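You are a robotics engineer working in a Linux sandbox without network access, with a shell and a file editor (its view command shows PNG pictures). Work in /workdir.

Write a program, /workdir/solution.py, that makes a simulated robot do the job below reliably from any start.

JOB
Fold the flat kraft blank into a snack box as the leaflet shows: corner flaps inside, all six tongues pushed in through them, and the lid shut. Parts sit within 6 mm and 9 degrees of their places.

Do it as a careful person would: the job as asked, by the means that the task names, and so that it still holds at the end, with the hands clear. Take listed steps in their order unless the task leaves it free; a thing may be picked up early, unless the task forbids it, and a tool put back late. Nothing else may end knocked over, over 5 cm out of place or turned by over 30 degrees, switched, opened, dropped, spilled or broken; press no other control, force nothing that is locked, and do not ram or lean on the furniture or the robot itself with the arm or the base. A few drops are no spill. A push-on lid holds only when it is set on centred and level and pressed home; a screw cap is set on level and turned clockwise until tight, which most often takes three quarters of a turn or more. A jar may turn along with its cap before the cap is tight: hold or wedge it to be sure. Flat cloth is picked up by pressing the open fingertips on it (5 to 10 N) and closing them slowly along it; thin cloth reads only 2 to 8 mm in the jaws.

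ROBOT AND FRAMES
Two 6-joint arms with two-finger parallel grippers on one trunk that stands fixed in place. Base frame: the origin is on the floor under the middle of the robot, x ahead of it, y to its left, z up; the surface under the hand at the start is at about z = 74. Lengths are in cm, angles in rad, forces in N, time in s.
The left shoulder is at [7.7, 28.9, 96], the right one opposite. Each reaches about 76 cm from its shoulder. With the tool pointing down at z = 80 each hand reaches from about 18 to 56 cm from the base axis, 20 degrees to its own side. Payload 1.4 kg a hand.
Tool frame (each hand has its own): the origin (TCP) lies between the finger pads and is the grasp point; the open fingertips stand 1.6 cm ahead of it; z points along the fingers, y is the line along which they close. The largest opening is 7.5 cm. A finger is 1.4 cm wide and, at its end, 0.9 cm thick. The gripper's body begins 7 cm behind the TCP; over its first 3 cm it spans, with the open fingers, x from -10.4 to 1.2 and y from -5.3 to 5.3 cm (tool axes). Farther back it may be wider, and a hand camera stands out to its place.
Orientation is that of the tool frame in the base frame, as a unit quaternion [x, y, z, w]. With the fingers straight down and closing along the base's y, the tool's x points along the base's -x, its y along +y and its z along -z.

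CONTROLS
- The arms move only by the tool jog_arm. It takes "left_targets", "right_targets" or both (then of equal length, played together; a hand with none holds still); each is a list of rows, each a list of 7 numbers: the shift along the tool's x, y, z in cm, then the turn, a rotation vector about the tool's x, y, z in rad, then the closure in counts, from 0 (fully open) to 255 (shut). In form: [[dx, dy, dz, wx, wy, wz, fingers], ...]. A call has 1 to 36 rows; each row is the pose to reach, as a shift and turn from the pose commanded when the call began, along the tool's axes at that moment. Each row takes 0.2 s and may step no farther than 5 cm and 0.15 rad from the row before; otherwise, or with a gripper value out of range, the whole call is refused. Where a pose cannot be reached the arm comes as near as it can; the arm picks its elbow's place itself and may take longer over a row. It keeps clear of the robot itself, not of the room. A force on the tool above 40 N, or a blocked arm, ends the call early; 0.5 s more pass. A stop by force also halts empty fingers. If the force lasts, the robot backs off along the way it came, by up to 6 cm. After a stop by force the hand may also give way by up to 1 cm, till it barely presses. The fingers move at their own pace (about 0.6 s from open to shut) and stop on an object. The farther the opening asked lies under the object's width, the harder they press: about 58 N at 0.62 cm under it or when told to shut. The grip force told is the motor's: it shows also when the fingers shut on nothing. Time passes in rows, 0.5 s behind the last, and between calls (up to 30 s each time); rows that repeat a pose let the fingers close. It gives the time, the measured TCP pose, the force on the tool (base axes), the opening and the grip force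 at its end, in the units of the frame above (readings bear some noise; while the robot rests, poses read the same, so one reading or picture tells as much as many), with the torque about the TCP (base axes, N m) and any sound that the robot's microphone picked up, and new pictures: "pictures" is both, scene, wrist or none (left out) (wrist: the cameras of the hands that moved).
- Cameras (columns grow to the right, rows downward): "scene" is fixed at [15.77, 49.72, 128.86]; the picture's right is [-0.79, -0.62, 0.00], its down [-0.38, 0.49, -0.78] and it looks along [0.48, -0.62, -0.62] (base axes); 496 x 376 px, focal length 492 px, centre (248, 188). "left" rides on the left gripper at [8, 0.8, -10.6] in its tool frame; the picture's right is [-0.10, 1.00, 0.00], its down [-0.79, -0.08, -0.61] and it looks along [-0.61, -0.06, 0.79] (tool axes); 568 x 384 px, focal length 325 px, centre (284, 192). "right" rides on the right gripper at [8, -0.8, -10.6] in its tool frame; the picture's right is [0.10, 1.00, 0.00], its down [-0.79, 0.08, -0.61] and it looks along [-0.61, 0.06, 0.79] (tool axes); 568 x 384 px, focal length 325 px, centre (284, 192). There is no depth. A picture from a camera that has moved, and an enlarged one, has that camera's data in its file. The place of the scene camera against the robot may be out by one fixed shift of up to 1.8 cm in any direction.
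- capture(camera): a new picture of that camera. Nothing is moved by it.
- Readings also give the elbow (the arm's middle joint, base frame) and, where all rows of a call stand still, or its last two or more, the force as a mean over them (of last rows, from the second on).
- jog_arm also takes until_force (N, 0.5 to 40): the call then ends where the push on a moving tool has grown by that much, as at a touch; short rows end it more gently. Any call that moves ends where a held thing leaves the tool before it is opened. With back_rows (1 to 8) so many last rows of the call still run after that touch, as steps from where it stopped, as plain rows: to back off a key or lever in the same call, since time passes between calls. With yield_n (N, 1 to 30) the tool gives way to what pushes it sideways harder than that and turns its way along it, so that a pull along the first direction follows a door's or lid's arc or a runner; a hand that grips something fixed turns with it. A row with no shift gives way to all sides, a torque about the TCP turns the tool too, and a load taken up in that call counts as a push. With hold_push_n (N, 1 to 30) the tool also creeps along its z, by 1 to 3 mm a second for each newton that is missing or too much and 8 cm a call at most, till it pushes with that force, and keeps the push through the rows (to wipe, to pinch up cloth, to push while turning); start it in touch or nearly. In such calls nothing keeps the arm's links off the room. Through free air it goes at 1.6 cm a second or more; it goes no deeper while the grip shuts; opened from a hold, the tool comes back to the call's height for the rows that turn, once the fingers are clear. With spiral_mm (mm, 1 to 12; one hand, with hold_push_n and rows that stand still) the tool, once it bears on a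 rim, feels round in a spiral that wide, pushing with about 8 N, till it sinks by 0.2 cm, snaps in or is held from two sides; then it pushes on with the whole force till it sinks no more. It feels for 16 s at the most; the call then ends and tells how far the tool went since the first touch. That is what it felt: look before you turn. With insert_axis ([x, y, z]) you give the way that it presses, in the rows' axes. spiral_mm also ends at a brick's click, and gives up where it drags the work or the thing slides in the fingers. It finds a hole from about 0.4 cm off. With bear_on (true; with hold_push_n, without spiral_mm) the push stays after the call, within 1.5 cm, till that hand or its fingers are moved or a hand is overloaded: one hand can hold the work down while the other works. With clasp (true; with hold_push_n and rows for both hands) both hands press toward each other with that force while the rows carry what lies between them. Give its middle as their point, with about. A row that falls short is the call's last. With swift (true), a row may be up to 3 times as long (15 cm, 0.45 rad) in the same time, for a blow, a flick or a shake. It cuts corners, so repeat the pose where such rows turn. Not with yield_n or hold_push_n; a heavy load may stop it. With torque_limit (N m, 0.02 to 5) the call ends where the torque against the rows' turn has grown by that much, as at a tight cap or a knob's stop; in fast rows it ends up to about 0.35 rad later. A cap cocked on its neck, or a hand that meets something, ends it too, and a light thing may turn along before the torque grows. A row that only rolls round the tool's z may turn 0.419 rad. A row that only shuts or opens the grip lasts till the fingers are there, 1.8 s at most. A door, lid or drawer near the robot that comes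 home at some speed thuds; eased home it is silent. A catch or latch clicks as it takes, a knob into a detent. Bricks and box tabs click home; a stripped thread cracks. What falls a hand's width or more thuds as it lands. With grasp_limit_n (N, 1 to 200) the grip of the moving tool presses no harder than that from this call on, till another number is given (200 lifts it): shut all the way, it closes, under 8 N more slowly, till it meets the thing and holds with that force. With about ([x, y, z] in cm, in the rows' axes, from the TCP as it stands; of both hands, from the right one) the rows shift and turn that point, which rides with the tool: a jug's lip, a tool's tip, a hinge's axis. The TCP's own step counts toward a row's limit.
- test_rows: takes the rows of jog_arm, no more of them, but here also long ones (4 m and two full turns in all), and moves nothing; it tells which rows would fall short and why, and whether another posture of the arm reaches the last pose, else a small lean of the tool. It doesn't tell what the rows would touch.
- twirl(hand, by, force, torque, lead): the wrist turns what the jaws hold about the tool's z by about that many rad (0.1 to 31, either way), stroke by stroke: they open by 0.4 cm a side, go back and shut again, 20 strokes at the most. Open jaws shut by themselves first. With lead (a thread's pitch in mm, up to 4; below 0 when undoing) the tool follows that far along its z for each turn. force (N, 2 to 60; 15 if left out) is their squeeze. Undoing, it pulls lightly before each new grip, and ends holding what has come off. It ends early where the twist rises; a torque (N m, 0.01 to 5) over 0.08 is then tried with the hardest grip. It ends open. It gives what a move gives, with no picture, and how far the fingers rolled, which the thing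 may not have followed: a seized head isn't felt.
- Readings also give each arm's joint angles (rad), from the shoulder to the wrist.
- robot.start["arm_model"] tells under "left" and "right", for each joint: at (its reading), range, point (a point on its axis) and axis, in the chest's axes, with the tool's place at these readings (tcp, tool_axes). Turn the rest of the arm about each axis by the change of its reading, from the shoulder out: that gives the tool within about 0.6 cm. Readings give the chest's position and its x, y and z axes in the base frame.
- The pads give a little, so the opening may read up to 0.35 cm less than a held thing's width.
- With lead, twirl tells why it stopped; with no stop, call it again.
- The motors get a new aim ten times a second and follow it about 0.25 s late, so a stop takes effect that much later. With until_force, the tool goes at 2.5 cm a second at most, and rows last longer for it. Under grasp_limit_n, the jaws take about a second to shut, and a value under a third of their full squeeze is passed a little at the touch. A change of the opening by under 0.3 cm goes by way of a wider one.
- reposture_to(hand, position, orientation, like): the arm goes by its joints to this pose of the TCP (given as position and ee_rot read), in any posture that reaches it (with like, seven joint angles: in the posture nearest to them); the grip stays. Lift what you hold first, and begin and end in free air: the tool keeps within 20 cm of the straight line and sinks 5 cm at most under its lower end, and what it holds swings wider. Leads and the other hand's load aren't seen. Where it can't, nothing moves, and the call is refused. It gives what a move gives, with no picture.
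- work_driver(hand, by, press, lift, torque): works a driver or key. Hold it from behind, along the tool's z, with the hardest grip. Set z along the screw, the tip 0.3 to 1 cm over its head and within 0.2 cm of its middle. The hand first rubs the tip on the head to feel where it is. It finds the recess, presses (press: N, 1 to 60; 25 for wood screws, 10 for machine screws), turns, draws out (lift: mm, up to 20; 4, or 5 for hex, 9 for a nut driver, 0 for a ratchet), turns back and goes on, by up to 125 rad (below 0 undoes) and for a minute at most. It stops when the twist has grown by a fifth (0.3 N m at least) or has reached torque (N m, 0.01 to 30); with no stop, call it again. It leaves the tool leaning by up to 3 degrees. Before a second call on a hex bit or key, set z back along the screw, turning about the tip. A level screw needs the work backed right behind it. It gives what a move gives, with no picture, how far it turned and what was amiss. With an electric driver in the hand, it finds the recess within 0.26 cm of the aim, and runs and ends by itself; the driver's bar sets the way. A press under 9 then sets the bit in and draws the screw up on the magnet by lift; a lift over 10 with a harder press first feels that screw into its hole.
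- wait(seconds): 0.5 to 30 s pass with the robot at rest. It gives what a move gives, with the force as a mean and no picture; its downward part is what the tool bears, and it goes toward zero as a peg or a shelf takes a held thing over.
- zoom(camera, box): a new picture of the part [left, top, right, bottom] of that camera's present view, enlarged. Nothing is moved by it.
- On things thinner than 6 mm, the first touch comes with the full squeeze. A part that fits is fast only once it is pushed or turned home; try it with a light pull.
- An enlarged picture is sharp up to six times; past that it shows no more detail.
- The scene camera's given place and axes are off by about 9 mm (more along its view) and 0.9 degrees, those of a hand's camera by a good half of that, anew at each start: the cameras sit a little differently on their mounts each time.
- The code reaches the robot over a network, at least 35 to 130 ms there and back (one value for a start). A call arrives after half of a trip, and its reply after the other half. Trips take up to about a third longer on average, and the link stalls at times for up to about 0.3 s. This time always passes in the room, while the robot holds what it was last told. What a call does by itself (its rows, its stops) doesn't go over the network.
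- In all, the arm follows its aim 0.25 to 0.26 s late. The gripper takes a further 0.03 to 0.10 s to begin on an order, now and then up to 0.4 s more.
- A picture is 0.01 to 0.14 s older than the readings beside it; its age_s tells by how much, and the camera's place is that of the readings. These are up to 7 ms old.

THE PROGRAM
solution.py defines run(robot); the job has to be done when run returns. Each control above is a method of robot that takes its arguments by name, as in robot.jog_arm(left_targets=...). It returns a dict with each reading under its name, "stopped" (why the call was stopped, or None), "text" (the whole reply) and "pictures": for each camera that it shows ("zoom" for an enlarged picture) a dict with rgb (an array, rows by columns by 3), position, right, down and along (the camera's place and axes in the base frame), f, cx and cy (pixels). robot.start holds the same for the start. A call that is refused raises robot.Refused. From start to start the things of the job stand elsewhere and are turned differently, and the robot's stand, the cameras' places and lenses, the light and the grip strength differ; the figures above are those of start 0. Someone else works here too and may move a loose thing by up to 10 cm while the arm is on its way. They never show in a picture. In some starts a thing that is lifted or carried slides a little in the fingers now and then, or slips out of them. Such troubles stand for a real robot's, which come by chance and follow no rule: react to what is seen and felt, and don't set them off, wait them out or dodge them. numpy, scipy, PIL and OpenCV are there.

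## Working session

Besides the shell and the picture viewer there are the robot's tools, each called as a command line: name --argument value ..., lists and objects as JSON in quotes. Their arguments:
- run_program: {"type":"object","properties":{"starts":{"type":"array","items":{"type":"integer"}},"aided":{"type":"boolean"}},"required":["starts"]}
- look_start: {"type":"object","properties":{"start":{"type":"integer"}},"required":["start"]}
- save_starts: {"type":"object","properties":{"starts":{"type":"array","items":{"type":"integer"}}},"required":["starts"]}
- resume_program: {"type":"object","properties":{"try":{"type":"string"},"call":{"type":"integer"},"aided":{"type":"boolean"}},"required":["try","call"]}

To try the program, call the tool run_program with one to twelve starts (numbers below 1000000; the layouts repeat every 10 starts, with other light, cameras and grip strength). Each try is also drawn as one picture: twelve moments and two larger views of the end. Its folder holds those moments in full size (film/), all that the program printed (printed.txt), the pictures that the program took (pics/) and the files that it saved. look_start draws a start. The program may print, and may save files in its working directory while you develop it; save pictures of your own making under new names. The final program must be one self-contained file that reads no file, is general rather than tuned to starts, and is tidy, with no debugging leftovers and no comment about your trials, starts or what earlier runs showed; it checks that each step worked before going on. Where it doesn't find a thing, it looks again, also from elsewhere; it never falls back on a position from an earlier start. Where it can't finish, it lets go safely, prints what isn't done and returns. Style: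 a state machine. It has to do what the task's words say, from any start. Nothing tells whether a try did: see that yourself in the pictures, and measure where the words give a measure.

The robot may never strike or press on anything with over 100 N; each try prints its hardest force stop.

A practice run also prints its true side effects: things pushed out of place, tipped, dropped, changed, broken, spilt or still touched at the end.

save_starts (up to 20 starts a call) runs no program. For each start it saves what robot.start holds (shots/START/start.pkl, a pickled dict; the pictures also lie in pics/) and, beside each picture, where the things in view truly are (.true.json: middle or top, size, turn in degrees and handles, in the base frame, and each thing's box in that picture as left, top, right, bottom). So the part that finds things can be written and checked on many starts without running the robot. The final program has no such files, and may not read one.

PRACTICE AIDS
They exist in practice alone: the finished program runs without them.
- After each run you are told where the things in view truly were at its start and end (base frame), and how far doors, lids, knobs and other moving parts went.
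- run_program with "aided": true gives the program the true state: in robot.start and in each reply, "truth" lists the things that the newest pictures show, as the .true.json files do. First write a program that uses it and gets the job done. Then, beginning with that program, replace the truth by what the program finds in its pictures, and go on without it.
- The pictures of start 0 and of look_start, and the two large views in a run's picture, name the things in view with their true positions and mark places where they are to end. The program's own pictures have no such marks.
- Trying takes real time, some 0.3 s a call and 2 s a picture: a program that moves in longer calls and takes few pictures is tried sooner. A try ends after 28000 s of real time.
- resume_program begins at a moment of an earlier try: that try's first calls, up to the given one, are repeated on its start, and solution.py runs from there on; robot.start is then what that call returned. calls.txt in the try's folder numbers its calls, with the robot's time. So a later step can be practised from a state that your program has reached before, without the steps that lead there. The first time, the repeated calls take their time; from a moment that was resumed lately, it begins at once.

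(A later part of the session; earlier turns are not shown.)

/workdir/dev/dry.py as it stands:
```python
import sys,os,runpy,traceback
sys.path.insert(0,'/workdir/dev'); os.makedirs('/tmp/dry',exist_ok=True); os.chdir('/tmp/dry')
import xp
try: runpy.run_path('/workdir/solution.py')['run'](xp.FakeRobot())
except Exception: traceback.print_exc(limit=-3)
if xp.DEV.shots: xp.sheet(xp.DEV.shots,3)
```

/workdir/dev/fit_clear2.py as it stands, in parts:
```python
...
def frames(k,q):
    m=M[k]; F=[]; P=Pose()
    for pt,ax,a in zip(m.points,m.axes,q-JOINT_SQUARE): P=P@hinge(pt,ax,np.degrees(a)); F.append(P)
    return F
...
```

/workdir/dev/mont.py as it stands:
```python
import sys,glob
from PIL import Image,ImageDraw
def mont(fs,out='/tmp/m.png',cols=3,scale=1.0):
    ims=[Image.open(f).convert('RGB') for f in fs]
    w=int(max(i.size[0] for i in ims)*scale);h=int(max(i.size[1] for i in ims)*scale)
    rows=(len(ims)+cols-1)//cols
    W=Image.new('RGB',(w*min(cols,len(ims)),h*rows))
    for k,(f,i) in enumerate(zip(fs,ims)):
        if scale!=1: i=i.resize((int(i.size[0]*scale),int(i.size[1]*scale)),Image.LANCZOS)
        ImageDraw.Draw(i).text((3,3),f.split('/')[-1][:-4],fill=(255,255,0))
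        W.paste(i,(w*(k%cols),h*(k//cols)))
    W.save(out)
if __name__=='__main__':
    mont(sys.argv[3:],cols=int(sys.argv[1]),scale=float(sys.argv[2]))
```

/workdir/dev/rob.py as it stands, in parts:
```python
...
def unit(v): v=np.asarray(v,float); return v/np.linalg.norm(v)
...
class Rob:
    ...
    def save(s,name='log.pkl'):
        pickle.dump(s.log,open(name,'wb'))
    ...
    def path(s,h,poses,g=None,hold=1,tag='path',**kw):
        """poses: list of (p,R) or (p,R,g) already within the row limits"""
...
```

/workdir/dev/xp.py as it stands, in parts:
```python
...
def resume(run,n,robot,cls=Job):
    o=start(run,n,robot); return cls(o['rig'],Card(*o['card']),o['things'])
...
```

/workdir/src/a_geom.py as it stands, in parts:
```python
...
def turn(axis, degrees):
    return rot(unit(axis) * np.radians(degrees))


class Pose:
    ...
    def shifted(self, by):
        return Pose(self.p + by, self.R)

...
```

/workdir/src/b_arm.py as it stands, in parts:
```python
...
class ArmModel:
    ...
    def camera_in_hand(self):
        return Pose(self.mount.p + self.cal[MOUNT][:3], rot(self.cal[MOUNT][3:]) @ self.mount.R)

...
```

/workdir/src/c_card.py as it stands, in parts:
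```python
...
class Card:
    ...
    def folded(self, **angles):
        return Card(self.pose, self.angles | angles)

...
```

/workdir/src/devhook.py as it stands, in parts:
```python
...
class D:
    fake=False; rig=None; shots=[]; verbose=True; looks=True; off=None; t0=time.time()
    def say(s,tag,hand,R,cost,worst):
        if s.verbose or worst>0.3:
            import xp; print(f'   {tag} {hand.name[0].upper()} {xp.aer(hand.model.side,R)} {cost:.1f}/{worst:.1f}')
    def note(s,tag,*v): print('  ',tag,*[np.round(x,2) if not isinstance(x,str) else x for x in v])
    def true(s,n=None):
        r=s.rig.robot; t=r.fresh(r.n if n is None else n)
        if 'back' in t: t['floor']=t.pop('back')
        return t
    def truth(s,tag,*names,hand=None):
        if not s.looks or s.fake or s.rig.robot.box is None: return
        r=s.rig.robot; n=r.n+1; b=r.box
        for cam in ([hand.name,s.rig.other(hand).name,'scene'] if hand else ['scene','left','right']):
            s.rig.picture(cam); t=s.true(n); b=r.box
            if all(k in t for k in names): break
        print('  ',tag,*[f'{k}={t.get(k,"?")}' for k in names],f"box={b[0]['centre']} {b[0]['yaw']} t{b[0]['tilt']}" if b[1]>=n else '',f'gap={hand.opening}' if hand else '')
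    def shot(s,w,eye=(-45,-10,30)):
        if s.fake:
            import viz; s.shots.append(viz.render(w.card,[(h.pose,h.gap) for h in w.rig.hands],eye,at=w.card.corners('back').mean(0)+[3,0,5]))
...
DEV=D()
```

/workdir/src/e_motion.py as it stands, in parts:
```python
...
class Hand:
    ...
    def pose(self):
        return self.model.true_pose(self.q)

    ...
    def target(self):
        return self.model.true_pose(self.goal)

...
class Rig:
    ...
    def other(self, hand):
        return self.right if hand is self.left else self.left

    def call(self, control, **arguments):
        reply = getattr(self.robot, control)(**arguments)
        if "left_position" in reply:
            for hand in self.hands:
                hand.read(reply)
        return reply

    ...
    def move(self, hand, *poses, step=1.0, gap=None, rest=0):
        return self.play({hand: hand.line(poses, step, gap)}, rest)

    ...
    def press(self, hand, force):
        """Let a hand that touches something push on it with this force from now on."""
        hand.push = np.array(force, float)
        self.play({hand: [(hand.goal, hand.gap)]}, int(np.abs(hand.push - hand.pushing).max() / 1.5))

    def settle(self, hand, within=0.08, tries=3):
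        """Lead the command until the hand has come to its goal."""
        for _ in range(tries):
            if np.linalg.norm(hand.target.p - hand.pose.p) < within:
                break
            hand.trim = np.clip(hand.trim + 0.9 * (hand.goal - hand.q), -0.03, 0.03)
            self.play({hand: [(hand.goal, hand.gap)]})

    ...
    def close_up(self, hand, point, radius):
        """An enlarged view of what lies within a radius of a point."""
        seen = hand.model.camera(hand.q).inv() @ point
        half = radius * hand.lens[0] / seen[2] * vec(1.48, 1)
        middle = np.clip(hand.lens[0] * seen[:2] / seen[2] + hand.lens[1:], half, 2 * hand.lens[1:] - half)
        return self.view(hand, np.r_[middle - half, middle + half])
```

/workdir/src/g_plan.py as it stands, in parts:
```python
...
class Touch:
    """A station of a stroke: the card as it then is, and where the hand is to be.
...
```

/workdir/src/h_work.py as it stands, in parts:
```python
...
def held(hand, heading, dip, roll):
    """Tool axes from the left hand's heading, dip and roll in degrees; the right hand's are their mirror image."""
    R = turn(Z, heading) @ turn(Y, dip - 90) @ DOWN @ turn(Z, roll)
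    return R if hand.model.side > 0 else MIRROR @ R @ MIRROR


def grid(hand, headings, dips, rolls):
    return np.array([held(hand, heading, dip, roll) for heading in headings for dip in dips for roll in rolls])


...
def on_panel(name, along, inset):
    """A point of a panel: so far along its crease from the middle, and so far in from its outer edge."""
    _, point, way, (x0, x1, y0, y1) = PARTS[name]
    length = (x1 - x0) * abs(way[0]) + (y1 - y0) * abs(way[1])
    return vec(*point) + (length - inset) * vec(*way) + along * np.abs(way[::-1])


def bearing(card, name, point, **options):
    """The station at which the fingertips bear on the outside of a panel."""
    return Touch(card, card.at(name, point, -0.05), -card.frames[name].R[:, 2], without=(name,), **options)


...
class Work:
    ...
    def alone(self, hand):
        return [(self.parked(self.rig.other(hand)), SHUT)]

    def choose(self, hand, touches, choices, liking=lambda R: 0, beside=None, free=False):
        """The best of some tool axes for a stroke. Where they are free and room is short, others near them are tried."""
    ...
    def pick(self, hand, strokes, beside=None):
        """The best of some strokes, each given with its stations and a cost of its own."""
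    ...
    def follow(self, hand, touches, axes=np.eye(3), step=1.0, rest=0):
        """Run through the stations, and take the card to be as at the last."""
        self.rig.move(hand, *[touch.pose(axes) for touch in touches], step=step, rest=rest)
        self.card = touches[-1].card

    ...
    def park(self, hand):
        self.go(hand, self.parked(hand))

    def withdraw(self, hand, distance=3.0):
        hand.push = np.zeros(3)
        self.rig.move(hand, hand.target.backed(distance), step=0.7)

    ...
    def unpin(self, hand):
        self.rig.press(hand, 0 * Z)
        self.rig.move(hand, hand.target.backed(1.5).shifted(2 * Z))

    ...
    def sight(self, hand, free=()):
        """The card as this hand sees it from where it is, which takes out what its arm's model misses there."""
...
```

resume_program --try "062_start7" --call 808 --aided true

```text
start 7: the program ran to its end; ended at 1574 s after 41 calls; force stops 0; side effects: none; picture: runs/064_start7/film.png
truly, at the start (base frame, cm): kraft snack box middle [44.6, -4.2, 74.0], turned -1.0 degrees; kraft snack box left back tongue middle [33.1, 0.0, 75.0], turned to -0.0 degrees (shut 65.0, open 0.0); kraft snack box left lid skirt middle [36.1, 13.9, 74.3], turned to 12.0 degrees (shut 90.0, open 0.0); kraft snack box left back corner flap middle [36.3, 4.5, 74.0], turned to 0.0 degrees (shut 90.0, open 0.0); kraft snack box left lid tongue middle [35.9, 17.7, 74.4], turned to -0.0 degrees (shut 36.0, open 0.0); kraft snack box left front corner flap middle [34.7, -12.6, 74.7], turned to -0.0 degrees (shut 90.0, open 0.0); kraft snack box left front tongue middle [32.9, -7.8, 75.0], turned to -0.0 degrees (shut 65.0, open 0.0); kraft snack box left lid corner flap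 middle [36.1, 21.2, 74.3], turned to -0.0 degrees (shut 90.0, open 0.0); kraft snack box left wall middle [34.7, -4.0, 74.7], turned to 11.9 degrees (shut 90.0, open 0.0); kraft snack box front wall middle [44.3, -13.0, 74.7], turned to 11.8 degrees (shut 90.0, open 0.0); kraft snack box lid middle [45.0, 13.7, 74.0], turned to -0.0 degrees (shut 90.0, open 0.0); kraft snack box back wall middle [44.8, 4.7, 74.0], turned to -0.0 degrees (shut 90.0, open 0.0); large gold collar middle [43.5, -30.0, 75.7], turned -90.0 degrees; kraft snack box lid lip middle [45.2, 21.0, 74.4], turned to 12.0 degrees (shut 90.0, open 0.0); kraft snack box right front corner flap middle [54.0, -13.1, 74.7], turned to -0.0 degrees (shut 90.0, open 0.0); kraft snack box right back corner flap middle [53.2, 4.0, 74.0], turned to 0.0 degrees (shut 90.0, open 0.0)
truly, at the end (base frame, cm): kraft snack box right lid corner flap middle [42.6, 8.4, 78.8], turned to 91.7 degrees (shut 90.0, open 0.0); kraft snack box right lid tongue middle [42.2, 7.9, 78.5], turned to 34.3 degrees (shut 36.0, open 0.0); kraft snack box right lid skirt middle [40.2, 4.7, 79.0], turned to 84.1 degrees (shut 90.0, open 0.0); kraft snack box lid lip middle [49.9, 6.4, 78.9], turned to 83.6 degrees (shut 90.0, open 0.0); kraft snack box back wall middle [44.2, -4.0, 77.3], turned to 89.0 degrees (shut 90.0, open 0.0); kraft snack box lid middle [47.0, 1.1, 80.4], turned to 91.3 degrees (shut 90.0, open 0.0); kraft snack box right wall middle [40.9, 4.3, 77.1], turned to 90.1 degrees (shut 90.0, open 0.0); kraft snack box front wall middle [49.7, 6.1, 77.2], turned to 88.7 degrees (shut 90.0, open 0.0); kraft snack box left lid skirt middle [53.6, -2.6, 79.0], turned to 90.5 degrees (shut 90.0, open 0.0); kraft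 snack box right back corner flap middle [39.1, 0.7, 76.9], turned to 89.5 degrees (shut 90.0, open 0.0); kraft snack box left wall middle [53.0, -2.3, 77.1], turned to 90.1 degrees (shut 90.0, open 0.0); kraft snack box left lid corner flap middle [55.5, 1.4, 78.8], turned to 91.3 degrees (shut 90.0, open 0.0); kraft snack box left lid tongue middle [55.2, 0.9, 78.6], turned to 26.8 degrees (shut 36.0, open 0.0); large gold collar middle [43.5, -30.0, 75.7], turned -90.0 degrees; kraft tape roll middle [54.5, 34.5, 75.8], turned -90.0 degrees; small gold collar middle [61.0, -32.5, 75.5], turned -90.0 degrees
truly, parts that move: kraft snack box left back tongue turns from 65 (shut) to 0 (open) degrees: -0 at the start, -0 to 61.5 on the way, 61.5 at the end; kraft snack box left lid skirt turns from 90 (shut) to 0 (open) degrees: 12 at the start, 12 to 90.5 on the way, 90.5 at the end; kraft snack box left back corner flap turns from 90 (shut) to 0 (open) degrees: 0 at the start, 0 to 89.6 on the way, 89.6 at the end; kraft snack box left lid tongue turns from 36 (shut) to 0 (open) degrees: -0 at the start, -0 to 46.6 on the way, 26.8 at the end; kraft snack box left front corner flap turns from 90 (shut) to 0 (open) degrees: -0 at the start, -0 to 89.8 on the way, 89.7 at the end; kraft snack box left front tongue turns from 65 (shut) to 0 (open) degrees: -0 at the start, -0 to 61.5 on the way, 61.5 at the end; kraft snack box left lid corner flap turns from 90 (shut) to 0 (open) degrees: -0 at the start, -0 to 94.7 on the way, 91.3 at the end; kraft snack box left wall turns from 90 (shut) to 0 (open) degrees: 11.9 at the start, 11.9 to 90.1 on the way, 90.1 at the end
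   choose L (-65, 78, 0) -0.3/-4.5
   choose R (-65, 62, 0) -0.1/-3.2
  SEEN 814 t=12 (1116, 1356) [63.  -0.4] 89.2 frontflapL=85(90) backtongueL=65(62) lidtongueL=40(46) frontflapR=86(90) skirtR=88 backtongueR=65(62) lidtongueR=40(44)
   choose L (-4, 50, -4) -0.1/-0.3
   stood lid=4.3 lip=83.1 skirtL=90.5 skirtR=87.9 box=[46.9, 1.5, 74.4] 151.0 t4 
   choose L (-65, 78, 0) -0.3/-2.2
   choose R (-65, 62, 0) -0.1/-1.2
  SEEN 827 t=49 (669, 790) [43.5 -2.9] 151.9 lid=6 frontflapL=89 backflapL=77(90) fronttongueL=65(62) lidtongueL=40(47) frontflapR=87(90) backflapR=85(90) lidflapR=88(93) backtongueR=65(62) lidtongueR=40(44)
SNAP 064_start7 call 827 
[43.48 -2.89 68.45] [[-0.88 -0.01  0.47]
 [ 0.47 -0.01  0.88]
 [-0.    1.    0.02]] 89.06579842743972
   choose L (6, 53, 40) -0.2/-0.6
   on lid=10.4 lip=83.1 box=[46.9, 1.1, 74.1] 151.0 t1 
   arc lid=36.8 lip=83.1 box=[47.0, 1.0, 74.0] 151.0 t0 
   arc lid=65.7 lip=83.1 box=[47.0, 1.0, 74.0] 151.0 t0 
   arc lid=91.3 lip=83.7 box=[47.0, 1.0, 74.0] 151.0 t0 
   pressed lid=91.3 lip=83.7 skirtL=90.5 skirtR=84.1 lidtongueL=26.0 lidtongueR=34.3 box=[47.0, 1.0, 74.0] 151.0 t0 
   choose L (-65, 78, 0) -0.3/-4.5
   choose R (-65, 62, 0) -0.1/-3.2
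  SEEN 846 t=90 (555, 660) [43.6 -3. ] 152.5 floor=87(89) front=92(89) lid=92 lip=94(84) backflapL=77(90) lidflapL=90(91) fronttongueL=65(62) lidtongueL=40(27) wallR=88(90) backflapR=86(90) lidflapR=88(92) backtongueR=65(62) lidtongueR=40(34)
SNAP 064_start7 call 846 
   end floor=89.0 front=88.7 lid=91.3 lip=83.6 wallL=90.1 frontflapL=? backflapL=? skirtL=90.5 lidflapL=91.3 fronttongueL=? backtongueL=? lidtongueL=26.8 wallR=90.1 frontflapR=? backflapR=89.5 skirtR=84.1 lidflapR=91.7 fronttongueR=? backtongueR=? lidtongueR=34.3
```

View /workdir/runs/064_start7/film.png

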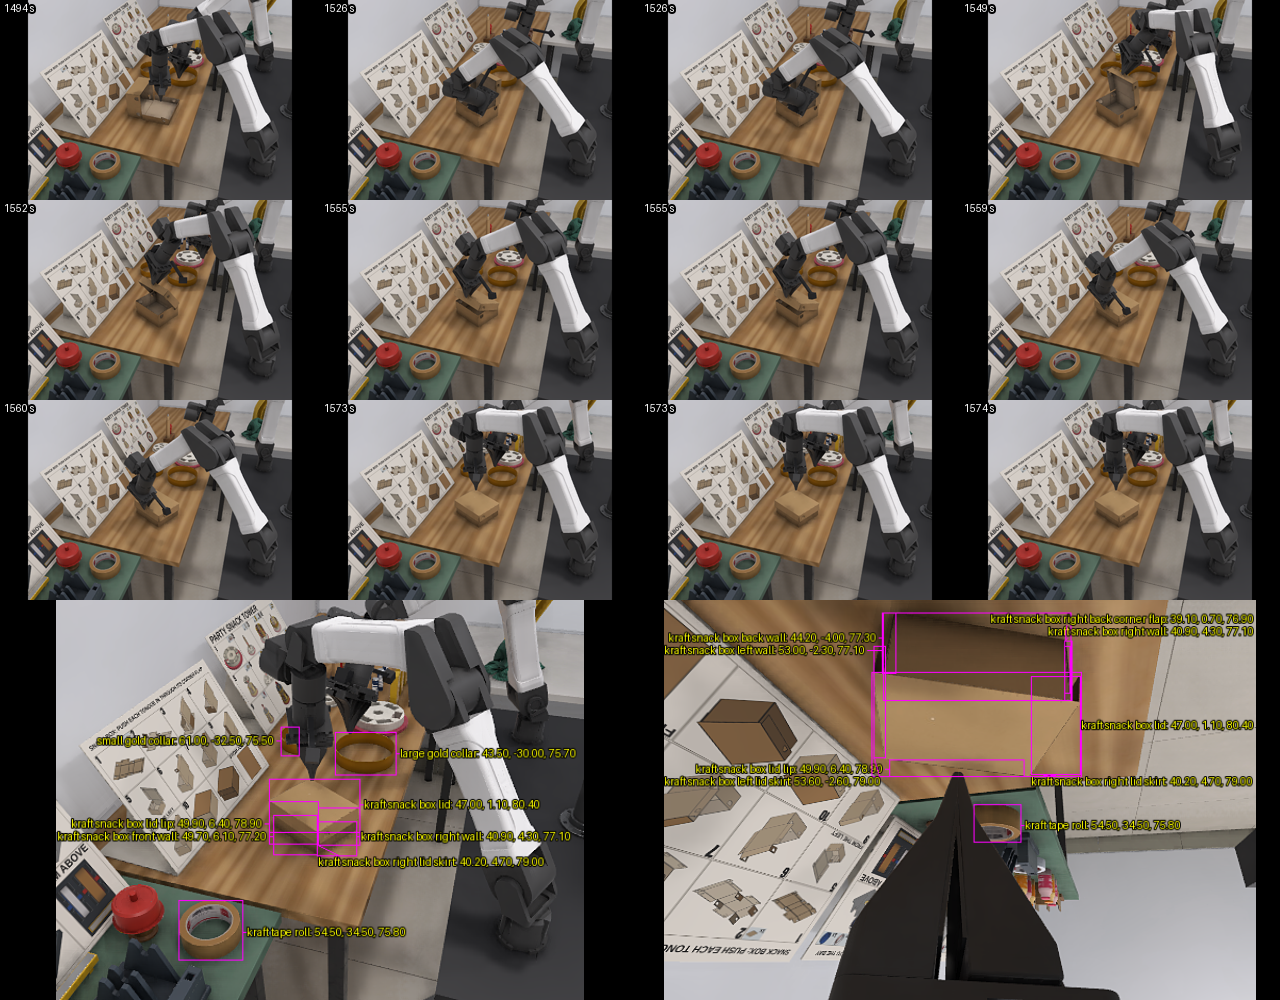

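```bash
cd /workdir; python3 dev/mont.py 1 1 runs/064_start7/seen_827.png runs/064_start7/seen_846.png
```

```text
(no output)
```

View /tmp/m.png

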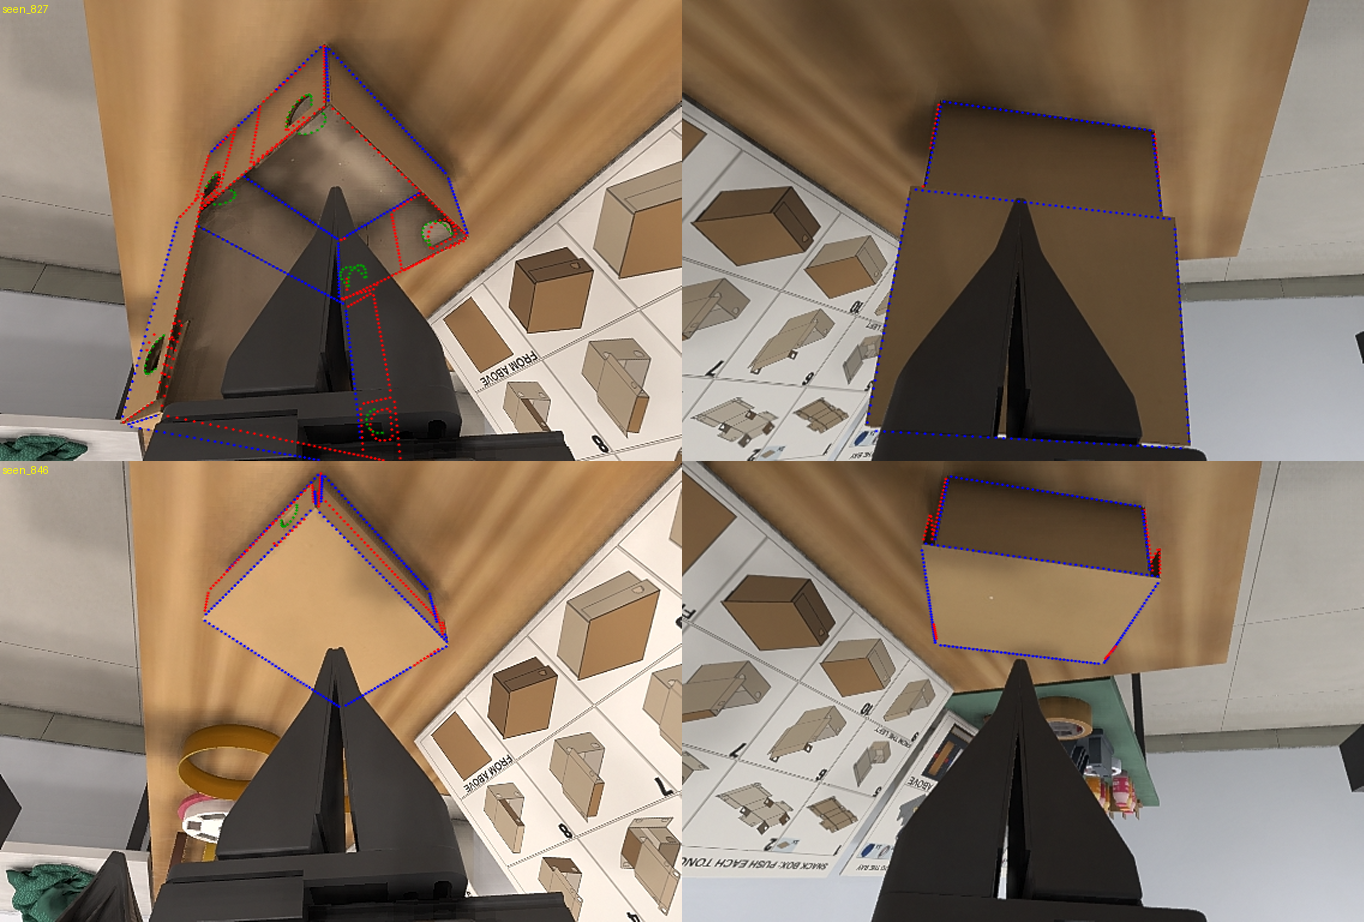

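```bash
cd /workdir; cat > solution.py <<'EOF'
import sys
sys.path.insert(0,'/workdir/dev')
from xp import *
def run(robot):
    w=resume('064_start7',846,robot); DEV.verbose=True; rig=w.rig
    w.card=w.card.folded(lip=84,lidtongueL=27,lidtongueR=34)
    ims=[]
    for s,h in (('R',rig.left),('L',rig.right)):
        w.park(rig.other(h))
        t='lidtongue'+s; pt=w.card.at('skirt'+s,TONGUES[t].mean(0)); n=-w.card.frames['skirt'+s].R[:,2]
        eye=h.model.camera_in_hand()
        for dip in (25,):
            touch=Touch(w.card,pt,lead=eye@(0,-4,22))
            ch=grid(h,range(-120,61,15),range(10,91,10),range(-120,121,30))
            want=unit(-n*np.cos(np.radians(dip))-Z*np.sin(np.radians(dip)))
            ax=w.choose(h,[touch],ch,lambda R:8*(1-(R@unit(eye.R@vec(0,-4,22)))@want))
            print('view',np.degrees(np.arccos((ax@unit(eye.R@vec(0,-4,22)))@want)))
            w.go(h,touch.pose(ax))
            v=rig.close_up(h,pt,2.5)
            if not DEV.fake: ims.append(v.rgb)
            DEV.truth('look',t,'skirt'+s,'lidflap'+s,'wall'+s,'lid',hand=h)
    if not DEV.fake: save('close.png',np.hstack(ims))
    rig.call('wait',seconds=30)
    DEV.truth('later','lidtongueL','lidtongueR','skirtL','skirtR','lid')
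EOF
python3 dev/dry.py
```

```text
   choose L (0, 40, 60) -0.3/-3.1
view 4.009759442514945
   choose R (-90, 60, 30) 1.6/-3.5
view 39.8511704073117
```

resume_program --try "064_start7" --call 846 --aided true

```text
start 7: the program ran to its end; ended at 1614 s after 10 calls; force stops 0; side effects: none; picture: runs/065_start7/film.png
truly, at the start (base frame, cm): kraft snack box middle [44.6, -4.2, 74.0], turned -1.0 degrees; kraft snack box left back tongue middle [33.1, 0.0, 75.0], turned to -0.0 degrees (shut 65.0, open 0.0); kraft snack box left lid skirt middle [36.1, 13.9, 74.3], turned to 12.0 degrees (shut 90.0, open 0.0); kraft snack box left back corner flap middle [36.3, 4.5, 74.0], turned to 0.0 degrees (shut 90.0, open 0.0); kraft snack box left lid tongue middle [35.9, 17.7, 74.4], turned to -0.0 degrees (shut 36.0, open 0.0); kraft snack box left front corner flap middle [34.7, -12.6, 74.7], turned to -0.0 degrees (shut 90.0, open 0.0); kraft snack box left front tongue middle [32.9, -7.8, 75.0], turned to -0.0 degrees (shut 65.0, open 0.0); kraft snack box left lid corner flap middle [36.1, 21.2, 74.3], turned to -0.0 degrees (shut 90.0, open 0.0); kraft snack box left wall middle [34.7, -4.0, 74.7], turned to 11.9 degrees (shut 90.0, open 0.0); kraft snack box front wall middle [44.3, -13.0, 74.7], turned to 11.8 degrees (shut 90.0, open 0.0); kraft snack box lid middle [45.0, 13.7, 74.0], turned to -0.0 degrees (shut 90.0, open 0.0); kraft snack box back wall middle [44.8, 4.7, 74.0], turned to -0.0 degrees (shut 90.0, open 0.0); large gold collar middle [43.5, -30.0, 75.7], turned -90.0 degrees; kraft snack box lid lip middle [45.2, 21.0, 74.4], turned to 12.0 degrees (shut 90.0, open 0.0); kraft snack box right front corner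 flap middle [54.0, -13.1, 74.7], turned to -0.0 degrees (shut 90.0, open 0.0); kraft snack box right back corner flap middle [53.2, 4.0, 74.0], turned to 0.0 degrees (shut 90.0, open 0.0)
truly, at the end (base frame, cm): kraft snack box middle [47.0, 1.0, 74.0], turned 152.0 degrees; kraft snack box left lid skirt middle [53.6, -2.6, 79.0], turned to 90.5 degrees (shut 90.0, open 0.0); kraft snack box left lid tongue middle [55.2, 0.9, 78.6], turned to 26.8 degrees (shut 36.0, open 0.0); kraft snack box left lid corner flap middle [55.5, 1.4, 78.8], turned to 91.3 degrees (shut 90.0, open 0.0); kraft snack box left wall middle [53.0, -2.3, 77.1], turned to 90.1 degrees (shut 90.0, open 0.0); kraft snack box left back corner flap middle [51.0, -5.8, 76.9], turned to 89.6 degrees (shut 90.0, open 0.0); kraft snack box lid middle [47.0, 1.1, 80.4], turned to 91.3 degrees (shut 90.0, open 0.0); kraft snack box back wall middle [44.2, -4.0, 77.3], turned to 89.0 degrees (shut 90.0, open 0.0); kraft snack box lid lip middle [49.9, 6.4, 78.9], turned to 83.6 degrees (shut 90.0, open 0.0); kraft snack box front wall middle [49.7, 6.1, 77.2], turned to 88.7 degrees (shut 90.0, open 0.0); leaflet middle [76.0, 1.7, 87.3], turned -93.0 degrees; kraft snack box right lid skirt middle [40.2, 4.7, 79.0], turned to 84.1 degrees (shut 90.0, open 0.0); kraft snack box right wall middle [40.9, 4.3, 77.1], turned to 90.1 degrees (shut 90.0, open 0.0); kraft snack box right back corner flap middle [39.1, 0.7, 76.9], turned to 89.5 degrees (shut 90.0, open 0.0); kraft snack box right front corner flap middle [42.4, 6.8, 77.1], turned to 89.7 degrees (shut 90.0, open 0.0); kraft snack box right lid tongue middle [42.2, 7.9, 78.5], turned to 34.3 degrees (shut 36.0, open 0.0)
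truly, parts that move: kraft snack box left back tongue turns from 65 (shut) to 0 (open) degrees: -0 at the start, -0 to 61.5 on the way, 61.5 at the end; kraft snack box left lid skirt turns from 90 (shut) to 0 (open) degrees: 12 at the start, 12 to 90.5 on the way, 90.5 at the end; kraft snack box left back corner flap turns from 90 (shut) to 0 (open) degrees: 0 at the start, 0 to 89.6 on the way, 89.6 at the end; kraft snack box left lid tongue turns from 36 (shut) to 0 (open) degrees: -0 at the start, -0 to 46.6 on the way, 26.8 at the end; kraft snack box left front corner flap turns from 90 (shut) to 0 (open) degrees: -0 at the start, -0 to 89.8 on the way, 89.7 at the end; kraft snack box left front tongue turns from 65 (shut) to 0 (open) degrees: -0 at the start, -0 to -0 on the way, -0 at the end; kraft snack box left lid corner flap turns from 90 (shut) to 0 (open) degrees: -0 at the start, -0 to 94.7 on the way, 91.3 at the end; kraft snack box left wall turns from 90 (shut) to 0 (open) degrees: 11.9 at the start, 11.9 to 90.1 on the way, 90.1 at the end
   choose L (0, 40, 60) -0.3/-3.1
view 4.009759442514945
   look lidtongueR=34.3 skirtR=84.1 lidflapR=91.7 wallR=90.1 lid=91.3 box=[47.0, 1.0, 74.0] 152.0 t0 gap=0.02
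   choose R (-90, 60, 30) 1.6/-3.5
view 39.8511704073117
   look lidtongueL=26.8 skirtL=90.5 lidflapL=91.3 wallL=90.1 lid=91.3 box=[47.0, 1.0, 74.0] 152.0 t0 gap=0.01
   later lidtongueL=26.8 lidtongueR=34.3 skirtL=90.5 skirtR=84.1 lid=91.3 box=[47.0, 1.0, 74.0] 152.0 t0
```

View /workdir/runs/065_start7/close.png

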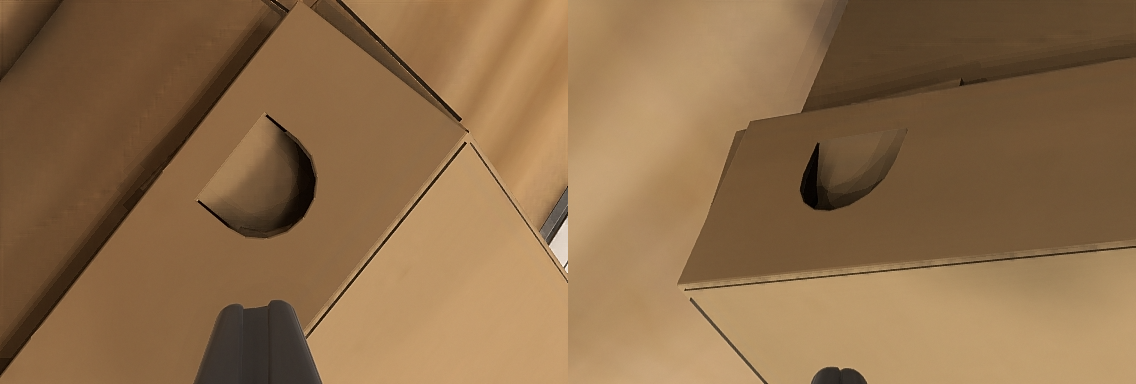

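```bash
cd /workdir; cat > solution.py <<'EOF'
import sys
sys.path.insert(0,'/workdir/dev')
from xp import *
def run(robot):
    w=resume('064_start7',846,robot); DEV.verbose=True; rig=w.rig
    w.card=w.card.folded(lip=84,lidtongueL=27,lidtongueR=34,front=89,floor=89)
    h=rig.left; N=('lip','lidtongueR','skirtR','lid','lidtongueL','skirtL')
    st=[bearing(w.card.folded(lip=a),'lip',on_panel('lip',0,0.7)) for a in (84,90)]
    ax=w.choose(h,st,grid(h,range(-135,-44,15),range(15,61,10),range(-120,121,30)),lambda R:R[:,:,2]@st[0].normal,w.alone(h))
    w.pin(rig.right,[w.card],'lid',(0,18),[(t.pose(ax),SHUT) for t in st],12)
    DEV.truth('pinned',*N)
    w.go(h,st[0].pose(ax).shifted(2*st[0].normal)); w.follow(h,st[:1],ax,.4,1)
    for f in (1.5,3,4.5):
        rig.press(h,-f*st[0].normal); rig.call('wait',seconds=1); DEV.truth(f'push {f}',*N)
    rig.press(h,0*Z); w.withdraw(h); DEV.truth('released',*N)
    w.unpin(rig.right); DEV.truth('free',*N); DEV.shot(w)
EOF
python3 dev/dry.py
```

```text
   choose L (-90, 25, -90) -1.1/-0.8
   choose R (-90, 75, 30) -0.3/-0.9
```

resume_program --try "064_start7" --call 846 --aided true

```text
start 7: the program ran to its end; ended at 1599 s after 16 calls; force stops 0; side effects: none; picture: runs/066_start7/film.png
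truly, at the start (base frame, cm): kraft snack box middle [44.6, -4.2, 74.0], turned -1.0 degrees; kraft snack box left back tongue middle [33.1, 0.0, 75.0], turned to -0.0 degrees (shut 65.0, open 0.0); kraft snack box left lid skirt middle [36.1, 13.9, 74.3], turned to 12.0 degrees (shut 90.0, open 0.0); kraft snack box left back corner flap middle [36.3, 4.5, 74.0], turned to 0.0 degrees (shut 90.0, open 0.0); kraft snack box left lid tongue middle [35.9, 17.7, 74.4], turned to -0.0 degrees (shut 36.0, open 0.0); kraft snack box left front corner flap middle [34.7, -12.6, 74.7], turned to -0.0 degrees (shut 90.0, open 0.0); kraft snack box left front tongue middle [32.9, -7.8, 75.0], turned to -0.0 degrees (shut 65.0, open 0.0); kraft snack box left lid corner flap middle [36.1, 21.2, 74.3], turned to -0.0 degrees (shut 90.0, open 0.0); kraft snack box left wall middle [34.7, -4.0, 74.7], turned to 11.9 degrees (shut 90.0, open 0.0); kraft snack box front wall middle [44.3, -13.0, 74.7], turned to 11.8 degrees (shut 90.0, open 0.0); kraft snack box lid middle [45.0, 13.7, 74.0], turned to -0.0 degrees (shut 90.0, open 0.0); kraft snack box back wall middle [44.8, 4.7, 74.0], turned to -0.0 degrees (shut 90.0, open 0.0); large gold collar middle [43.5, -30.0, 75.7], turned -90.0 degrees; kraft snack box lid lip middle [45.2, 21.0, 74.4], turned to 12.0 degrees (shut 90.0, open 0.0); kraft snack box right front corner flap middle [54.0, -13.1, 74.7], turned to -0.0 degrees (shut 90.0, open 0.0); kraft snack box right back corner flap middle [53.2, 4.0, 74.0], turned to 0.0 degrees (shut 90.0, open 0.0)
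truly, at the end (base frame, cm): kraft snack box lid lip middle [49.8, 6.3, 78.9], turned to 83.3 degrees (shut 90.0, open 0.0); kraft snack box lid middle [46.9, 1.0, 80.4], turned to 91.4 degrees (shut 90.0, open 0.0); kraft snack box front wall middle [49.7, 6.0, 77.2], turned to 88.8 degrees (shut 90.0, open 0.0); kraft snack box right lid corner flap middle [42.5, 8.3, 78.8], turned to 91.2 degrees (shut 90.0, open 0.0); kraft snack box right lid tongue middle [42.2, 7.8, 78.5], turned to 34.8 degrees (shut 36.0, open 0.0); kraft snack box back wall middle [44.2, -4.1, 77.3], turned to 88.9 degrees (shut 90.0, open 0.0); kraft snack box left lid skirt middle [53.5, -2.7, 79.0], turned to 90.4 degrees (shut 90.0, open 0.0); kraft snack box right lid skirt middle [40.1, 4.6, 79.0], turned to 83.3 degrees (shut 90.0, open 0.0); kraft snack box right wall middle [40.8, 4.2, 77.1], turned to 90.1 degrees (shut 90.0, open 0.0); kraft tape roll middle [54.5, 34.5, 75.8], turned -90.0 degrees; leaflet middle [76.0, 1.7, 87.3], turned -93.0 degrees; wide hub middle [66.5, 37.0, 79.9], turned -90.0 degrees; large gold collar middle [43.5, -30.0, 75.7], turned -90.0 degrees; small gold collar middle [61.0, -32.5, 75.5], turned -90.0 degrees; tape dispenser middle [57.4, 51.0, 78.5], turned -90.0 degrees
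truly, parts that move: kraft snack box left back tongue turns from 65 (shut) to 0 (open) degrees: -0 at the start, -0 to -0 on the way, -0 at the end; kraft snack box left lid skirt turns from 90 (shut) to 0 (open) degrees: 12 at the start, 12 to 90.5 on the way, 90.4 at the end; kraft snack box left back corner flap turns from 90 (shut) to 0 (open) degrees: 0 at the start, 0 to 0 on the way, 0 at the end; kraft snack box left lid tongue turns from 36 (shut) to 0 (open) degrees: -0 at the start, -0 to -0 on the way, -0 at the end; kraft snack box left front corner flap turns from 90 (shut) to 0 (open) degrees: -0 at the start, -0 to -0 on the way, -0 at the end; kraft snack box left front tongue turns from 65 (shut) to 0 (open) degrees: -0 at the start, -0 to -0 on the way, -0 at the end; kraft snack box left lid corner flap turns from 90 (shut) to 0 (open) degrees: -0 at the start, -0 to -0 on the way, -0 at the end; kraft snack box left wall turns from 90 (shut) to 0 (open) degrees: 11.9 at the start, 11.9 to 90.1 on the way, 90.1 at the end
   choose L (-90, 25, -90) -1.1/-0.8
   choose R (-90, 75, 30) -0.3/-0.9
```

```bash
cd /workdir; sed -i 's/if not s.looks or s.fake or s.rig.robot.box is None: return/if not s.looks or s.fake or not s.aided: return/; s/    fake=False; rig=None;/    aided=True; fake=False; rig=None;/; s/if b\[1\]>=n else/if b and b[1]>=n else/' src/devhook.py
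cat > solution.py <<'EOF'
import sys
sys.path.insert(0,'/workdir/dev')
from xp import *
def run(robot):
    w=resume('064_start7',846,robot); DEV.verbose=True; rig=w.rig
    w.card=w.card.folded(lip=84,lidtongueL=27,lidtongueR=34,front=89,floor=89,skirtR=84)
    h=rig.left; N=('lip','lidtongueR','skirtR','lid'); t='lidtongueR'
    st=[bearing(w.card.folded(lip=a),'lip',on_panel('lip',0,0.7)) for a in (84,90)]
    ax=w.choose(h,st,grid(h,range(-135,-44,15),range(15,61,10),range(-120,121,30)),lambda R:R[:,:,2]@st[0].normal,w.alone(h))
    n=-w.card.frames['skirtR'].R[:,2]; root=vec(*PARTS[t][1])
    best=[]
    for yaw in (-25,25):
      for up in (1,-1):
        z=unit(-n*np.cos(np.radians(50))-Z*np.sin(np.radians(50))); R=aim(z,y=up*Z); R=R@turn(Y,yaw)
        cx=np.sign(R[:,0]@-n)
        def pk(c,a,r=0.65,R=R,cx=cx,up=up): return Touch(c,c.folded(**{t:a}).at(t,root-[r,0]),lead=(cx*TIP_HALF,up*TIP_THICK,0),ride=R,without=('skirtR','lid','lidflapR'))
        best.append((pk,[pk(w.card,34),pk(w.card,50)],0))
    pk=w.pick(h,best,w.alone(h))
    w.pin(rig.right,[w.card],'lid',(-2,18),[(t_.pose(ax),SHUT) for t_ in st]+[(pk(w.card,50).pose(),SHUT)],12)
    w.go(h,st[0].pose(ax).shifted(2*st[0].normal)); w.follow(h,st[:1],ax,.4,1)
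    for f in (2,4.5):
        rig.press(h,-f*st[0].normal); rig.call('wait',seconds=1); DEV.truth(f'push {f}',*N,hand=h)
    rig.press(h,0*Z); w.withdraw(h); DEV.truth('released',*N,hand=h)
    w.go(h,pk(w.card,34).pose().shifted(2*n)); rig.settle(h); DEV.shot(w)
    seen=w.sight(h)
    rig.move(h,pk(seen,25).pose(),step=.3,rest=1); rig.settle(h); DEV.truth('at',*N,hand=h)
    for a,f in ((40,1.5),(50,3),(55,5)):
        h.push=-f*n; rig.move(h,pk(seen,a).pose(),step=.1,rest=3); DEV.truth(f'poke {a} {(h.pose.p-h.target.p)@n:.2f}',*N,hand=h)
    DEV.shot(w)
    rig.press(h,0*Z); rig.move(h,h.target.shifted(2.5*n),step=.3); DEV.truth('out',*N,hand=h)
    w.unpin(rig.right); DEV.truth('free',*N,hand=h)
EOF
python3 dev/dry.py
```

```text
   choose L (-90, 25, -90) -1.1/-0.8
   pick L (-65, 46, 61) -0.1/-0.3
   choose R (-45, 75, -30) -0.3/-0.9
```

resume_program --try "064_start7" --call 846 --aided true

```text
start 7: the program ran to its end; ended at 1618 s after 39 calls; force stops 0; side effects: none; picture: runs/067_start7/film.png
truly, at the start (base frame, cm): kraft snack box middle [44.6, -4.2, 74.0], turned -1.0 degrees; kraft snack box left back tongue middle [33.1, 0.0, 75.0], turned to -0.0 degrees (shut 65.0, open 0.0); kraft snack box left lid skirt middle [36.1, 13.9, 74.3], turned to 12.0 degrees (shut 90.0, open 0.0); kraft snack box left back corner flap middle [36.3, 4.5, 74.0], turned to 0.0 degrees (shut 90.0, open 0.0); kraft snack box left lid tongue middle [35.9, 17.7, 74.4], turned to -0.0 degrees (shut 36.0, open 0.0); kraft snack box left front corner flap middle [34.7, -12.6, 74.7], turned to -0.0 degrees (shut 90.0, open 0.0); kraft snack box left front tongue middle [32.9, -7.8, 75.0], turned to -0.0 degrees (shut 65.0, open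 0.0); kraft snack box left lid corner flap middle [36.1, 21.2, 74.3], turned to -0.0 degrees (shut 90.0, open 0.0); kraft snack box left wall middle [34.7, -4.0, 74.7], turned to 11.9 degrees (shut 90.0, open 0.0); kraft snack box front wall middle [44.3, -13.0, 74.7], turned to 11.8 degrees (shut 90.0, open 0.0); kraft snack box lid middle [45.0, 13.7, 74.0], turned to -0.0 degrees (shut 90.0, open 0.0); kraft snack box back wall middle [44.8, 4.7, 74.0], turned to -0.0 degrees (shut 90.0, open 0.0); large gold collar middle [43.5, -30.0, 75.7], turned -90.0 degrees; kraft snack box lid lip middle [45.2, 21.0, 74.4], turned to 12.0 degrees (shut 90.0, open 0.0); kraft snack box right front corner flap middle [54.0, -13.1, 74.7], turned to -0.0 degrees (shut 90.0, open 0.0); kraft snack box right back corner flap middle [53.2, 4.0, 74.0], turned to 0.0 degrees (shut 90.0, open 0.0)
truly, at the end (base frame, cm): kraft snack box middle [47.0, 0.9, 74.0], turned 151.0 degrees; kraft snack box right lid tongue middle [42.4, 7.7, 78.5], turned to 40.3 degrees (shut 36.0, open 0.0); kraft snack box right lid corner flap middle [42.7, 8.3, 78.8], turned to 93.2 degrees (shut 90.0, open 0.0); kraft snack box lid middle [47.0, 0.9, 80.4], turned to 91.3 degrees (shut 90.0, open 0.0); kraft snack box right lid skirt middle [40.3, 4.6, 79.0], turned to 84.1 degrees (shut 90.0, open 0.0); kraft snack box right front corner flap middle [42.5, 6.7, 77.1], turned to 89.7 degrees (shut 90.0, open 0.0); kraft snack box right wall middle [41.0, 4.2, 77.1], turned to 90.1 degrees (shut 90.0, open 0.0); kraft snack box left lid skirt middle [53.6, -2.7, 79.0], turned to 90.4 degrees (shut 90.0, open 0.0); kraft snack box lid lip middle [49.9, 6.2, 78.9], turned to 83.3 degrees (shut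 90.0, open 0.0); kraft snack box back wall middle [44.2, -4.2, 77.3], turned to 89.0 degrees (shut 90.0, open 0.0); kraft snack box left back corner flap middle [51.0, -6.0, 76.9], turned to 89.5 degrees (shut 90.0, open 0.0); kraft snack box front wall middle [49.8, 5.9, 77.2], turned to 88.6 degrees (shut 90.0, open 0.0); leaflet middle [76.0, 1.7, 87.3], turned -93.0 degrees; kraft tape roll middle [54.5, 34.5, 75.8], turned -90.0 degrees; large gold collar middle [43.5, -30.0, 75.7], turned -90.0 degrees; small gold collar middle [61.0, -32.5, 75.5], turned -90.0 degrees
truly, parts that move: kraft snack box left back tongue turns from 65 (shut) to 0 (open) degrees: -0 at the start, -0 to -0 on the way, -0 at the end; kraft snack box left lid skirt turns from 90 (shut) to 0 (open) degrees: 12 at the start, 12 to 90.5 on the way, 90.4 at the end; kraft snack box left back corner flap turns from 90 (shut) to 0 (open) degrees: 0 at the start, 0 to 89.6 on the way, 89.5 at the end; kraft snack box left lid tongue turns from 36 (shut) to 0 (open) degrees: -0 at the start, -0 to -0 on the way, -0 at the end; kraft snack box left front corner flap turns from 90 (shut) to 0 (open) degrees: -0 at the start, -0 to -0 on the way, -0 at the end; kraft snack box left front tongue turns from 65 (shut) to 0 (open) degrees: -0 at the start, -0 to -0 on the way, -0 at the end; kraft snack box left lid corner flap turns from 90 (shut) to 0 (open) degrees: -0 at the start, -0 to -0 on the way, -0 at the end; kraft snack box left wall turns from 90 (shut) to 0 (open) degrees: 11.9 at the start, 11.9 to 90.1 on the way, 90.1 at the end
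   choose L (-90, 25, -90) -1.1/-0.8
   pick L (-65, 46, 61) -0.1/-0.3
   choose R (-45, 75, -30) -0.3/-0.9
   push 2 lip=89.5 lidtongueR=? skirtR=84.1 lid=91.3 box=[46.9, 1.0, 74.0] 152.0 t0 gap=0.0
   push 4.5 lip=91.1 lidtongueR=? skirtR=84.1 lid=91.4 box=[46.9, 1.0, 74.0] 152.0 t0 gap=0.0
   released lip=83.3 lidtongueR=? skirtR=83.2 lid=91.4  gap=0.0
   sight (278, 340) [-0.1   0.16  0.32]
   at lip=83.3 lidtongueR=37.9 skirtR=86.8 lid=91.4  gap=0.0
   poke 40 -0.03 lip=83.7 lidtongueR=41.2 skirtR=91.5 lid=91.4  gap=0.0
   poke 50 -0.08 lip=83.7 lidtongueR=41.9 skirtR=91.6 lid=91.4 box=[46.9, 0.9, 74.0] 151.0 t0 gap=0.0
   poke 55 -0.21 lip=83.7 lidtongueR=42.3 skirtR=91.6 lid=91.4  gap=0.0
   out lip=83.3 lidtongueR=40.3 skirtR=84.1 lid=91.4 box=[47.0, 0.9, 74.0] 151.0 t0 gap=0.0
   free lip=83.3 lidtongueR=40.3 skirtR=84.1 lid=91.3 box=[47.0, 0.9, 74.0] 151.0 t0 gap=0.0
```

```bash
cd /workdir; cat > solution.py <<'EOF'
import sys
sys.path.insert(0,'/workdir/dev')
from xp import *
def run(robot):
    w=resume('064_start7',846,robot); DEV.verbose=True; rig=w.rig
    w.card=w.card.folded(lip=84,lidtongueL=27,lidtongueR=34,front=89,floor=89,skirtR=84)
    h=rig.left; N=('lip','lidtongueL','skirtL','lid')
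    st=[bearing(w.card.folded(lip=a),'lip',on_panel('lip',-2,0.7)) for a in (84,90)]
    ax=w.choose(h,st,grid(h,range(-135,-44,15),range(15,61,10),range(-120,121,30)),lambda R:R[:,:,2]@st[0].normal,w.alone(h))
    w.pin(rig.right,[w.card],'lid',(-2,18),[(t_.pose(ax),SHUT) for t_ in st],12)
    w.go(h,st[0].pose(ax).shifted(2*st[0].normal)); w.follow(h,st[:1],ax,.4,1)
    for f in (2,4.5,1,4.5):
        rig.press(h,-f*st[0].normal); rig.call('wait',seconds=1)
    rig.press(h,0*Z); w.withdraw(h); w.unpin(rig.right); w.park(h)
    h=rig.right; s='L'
    t='lidtongue'+s; pt=w.card.at('skirt'+s,TONGUES[t].mean(0)); n=-w.card.frames['skirt'+s].R[:,2]
    eye=h.model.camera_in_hand()
    w.go(h,Touch(w.card,pt,lead=eye@(0,-4,22)).pose(held(h,-90,60,30)))
    DEV.truth('look',*N,hand=h)
EOF
python3 dev/dry.py
```

```text
   choose L (-90, 25, -90) -1.1/-0.8
   choose R (-45, 75, -30) -0.3/-0.9
```

resume_program --try "064_start7" --call 846 --aided true

```text
start 7: the program ran to its end; ended at 1610 s after 21 calls; force stops 0; side effects: none; picture: runs/068_start7/film.png
truly, at the start (base frame, cm): kraft snack box middle [44.6, -4.2, 74.0], turned -1.0 degrees; kraft snack box left back tongue middle [33.1, 0.0, 75.0], turned to -0.0 degrees (shut 65.0, open 0.0); kraft snack box left lid skirt middle [36.1, 13.9, 74.3], turned to 12.0 degrees (shut 90.0, open 0.0); kraft snack box left back corner flap middle [36.3, 4.5, 74.0], turned to 0.0 degrees (shut 90.0, open 0.0); kraft snack box left lid tongue middle [35.9, 17.7, 74.4], turned to -0.0 degrees (shut 36.0, open 0.0); kraft snack box left front corner flap middle [34.7, -12.6, 74.7], turned to -0.0 degrees (shut 90.0, open 0.0); kraft snack box left front tongue middle [32.9, -7.8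, 75.0], turned to -0.0 degrees (shut 65.0, open 0.0); kraft snack box left lid corner flap middle [36.1, 21.2, 74.3], turned to -0.0 degrees (shut 90.0, open 0.0); kraft snack box left wall middle [34.7, -4.0, 74.7], turned to 11.9 degrees (shut 90.0, open 0.0); kraft snack box front wall middle [44.3, -13.0, 74.7], turned to 11.8 degrees (shut 90.0, open 0.0); kraft snack box lid middle [45.0, 13.7, 74.0], turned to -0.0 degrees (shut 90.0, open 0.0); kraft snack box back wall middle [44.8, 4.7, 74.0], turned to -0.0 degrees (shut 90.0, open 0.0); large gold collar middle [43.5, -30.0, 75.7], turned -90.0 degrees; kraft snack box lid lip middle [45.2, 21.0, 74.4], turned to 12.0 degrees (shut 90.0, open 0.0); kraft snack box right front corner flap middle [54.0, -13.1, 74.7], turned to -0.0 degrees (shut 90.0, open 0.0); kraft snack box right back corner flap middle [53.2, 4.0, 74.0], turned to 0.0 degrees (shut 90.0, open 0.0)
truly, at the end (base frame, cm): kraft snack box left lid skirt middle [53.5, -2.7, 79.0], turned to 90.4 degrees (shut 90.0, open 0.0); kraft snack box left lid tongue middle [55.0, 0.8, 78.6], turned to 36.3 degrees (shut 36.0, open 0.0); kraft snack box left wall middle [52.9, -2.4, 77.1], turned to 90.1 degrees (shut 90.0, open 0.0); kraft snack box left back corner flap middle [50.9, -5.9, 76.9], turned to 89.6 degrees (shut 90.0, open 0.0); kraft snack box lid middle [46.9, 1.0, 80.4], turned to 91.3 degrees (shut 90.0, open 0.0); kraft snack box back wall middle [44.1, -4.1, 77.3], turned to 89.0 degrees (shut 90.0, open 0.0); kraft snack box lid lip middle [49.8, 6.3, 78.9], turned to 83.3 degrees (shut 90.0, open 0.0); kraft snack box front wall middle [49.6, 6.0, 77.2], turned to 88.6 degrees (shut 90.0, open 0.0); leaflet middle [76.0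, 1.7, 87.3], turned -93.0 degrees; kraft snack box right lid skirt middle [40.1, 4.6, 79.0], turned to 83.3 degrees (shut 90.0, open 0.0); kraft snack box right wall middle [40.8, 4.2, 77.1], turned to 90.1 degrees (shut 90.0, open 0.0); kraft snack box right back corner flap middle [39.0, 0.6, 76.9], turned to 89.5 degrees (shut 90.0, open 0.0); kraft snack box right lid tongue middle [42.2, 7.8, 78.5], turned to 34.8 degrees (shut 36.0, open 0.0); kraft snack box right lid corner flap middle [42.5, 8.3, 78.8], turned to 91.2 degrees (shut 90.0, open 0.0); kraft tape roll middle [54.5, 34.5, 75.8], turned -90.0 degrees; small gold collar middle [61.0, -32.5, 75.5], turned -90.0 degrees
truly, parts that move: kraft snack box left back tongue turns from 65 (shut) to 0 (open) degrees: -0 at the start, -0 to -0 on the way, -0 at the end; kraft snack box left lid skirt turns from 90 (shut) to 0 (open) degrees: 12 at the start, 12 to 90.5 on the way, 90.4 at the end; kraft snack box left back corner flap turns from 90 (shut) to 0 (open) degrees: 0 at the start, 0 to 89.6 on the way, 89.6 at the end; kraft snack box left lid tongue turns from 36 (shut) to 0 (open) degrees: -0 at the start, -0 to 36.3 on the way, 36.3 at the end; kraft snack box left front corner flap turns from 90 (shut) to 0 (open) degrees: -0 at the start, -0 to -0 on the way, -0 at the end; kraft snack box left front tongue turns from 65 (shut) to 0 (open) degrees: -0 at the start, -0 to -0 on the way, -0 at the end; kraft snack box left lid corner flap turns from 90 (shut) to 0 (open) degrees: -0 at the start, -0 to -0 on the way, -0 at the end; kraft snack box left wall turns from 90 (shut) to 0 (open) degrees: 11.9 at the start, 11.9 to 90.1 on the way, 90.1 at the end
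   choose L (-90, 25, -90) -1.1/-0.8
   choose R (-45, 75, -30) -0.3/-0.9
   look lip=83.3 lidtongueL=36.3 skirtL=90.4 lid=91.3  gap=0.0
```

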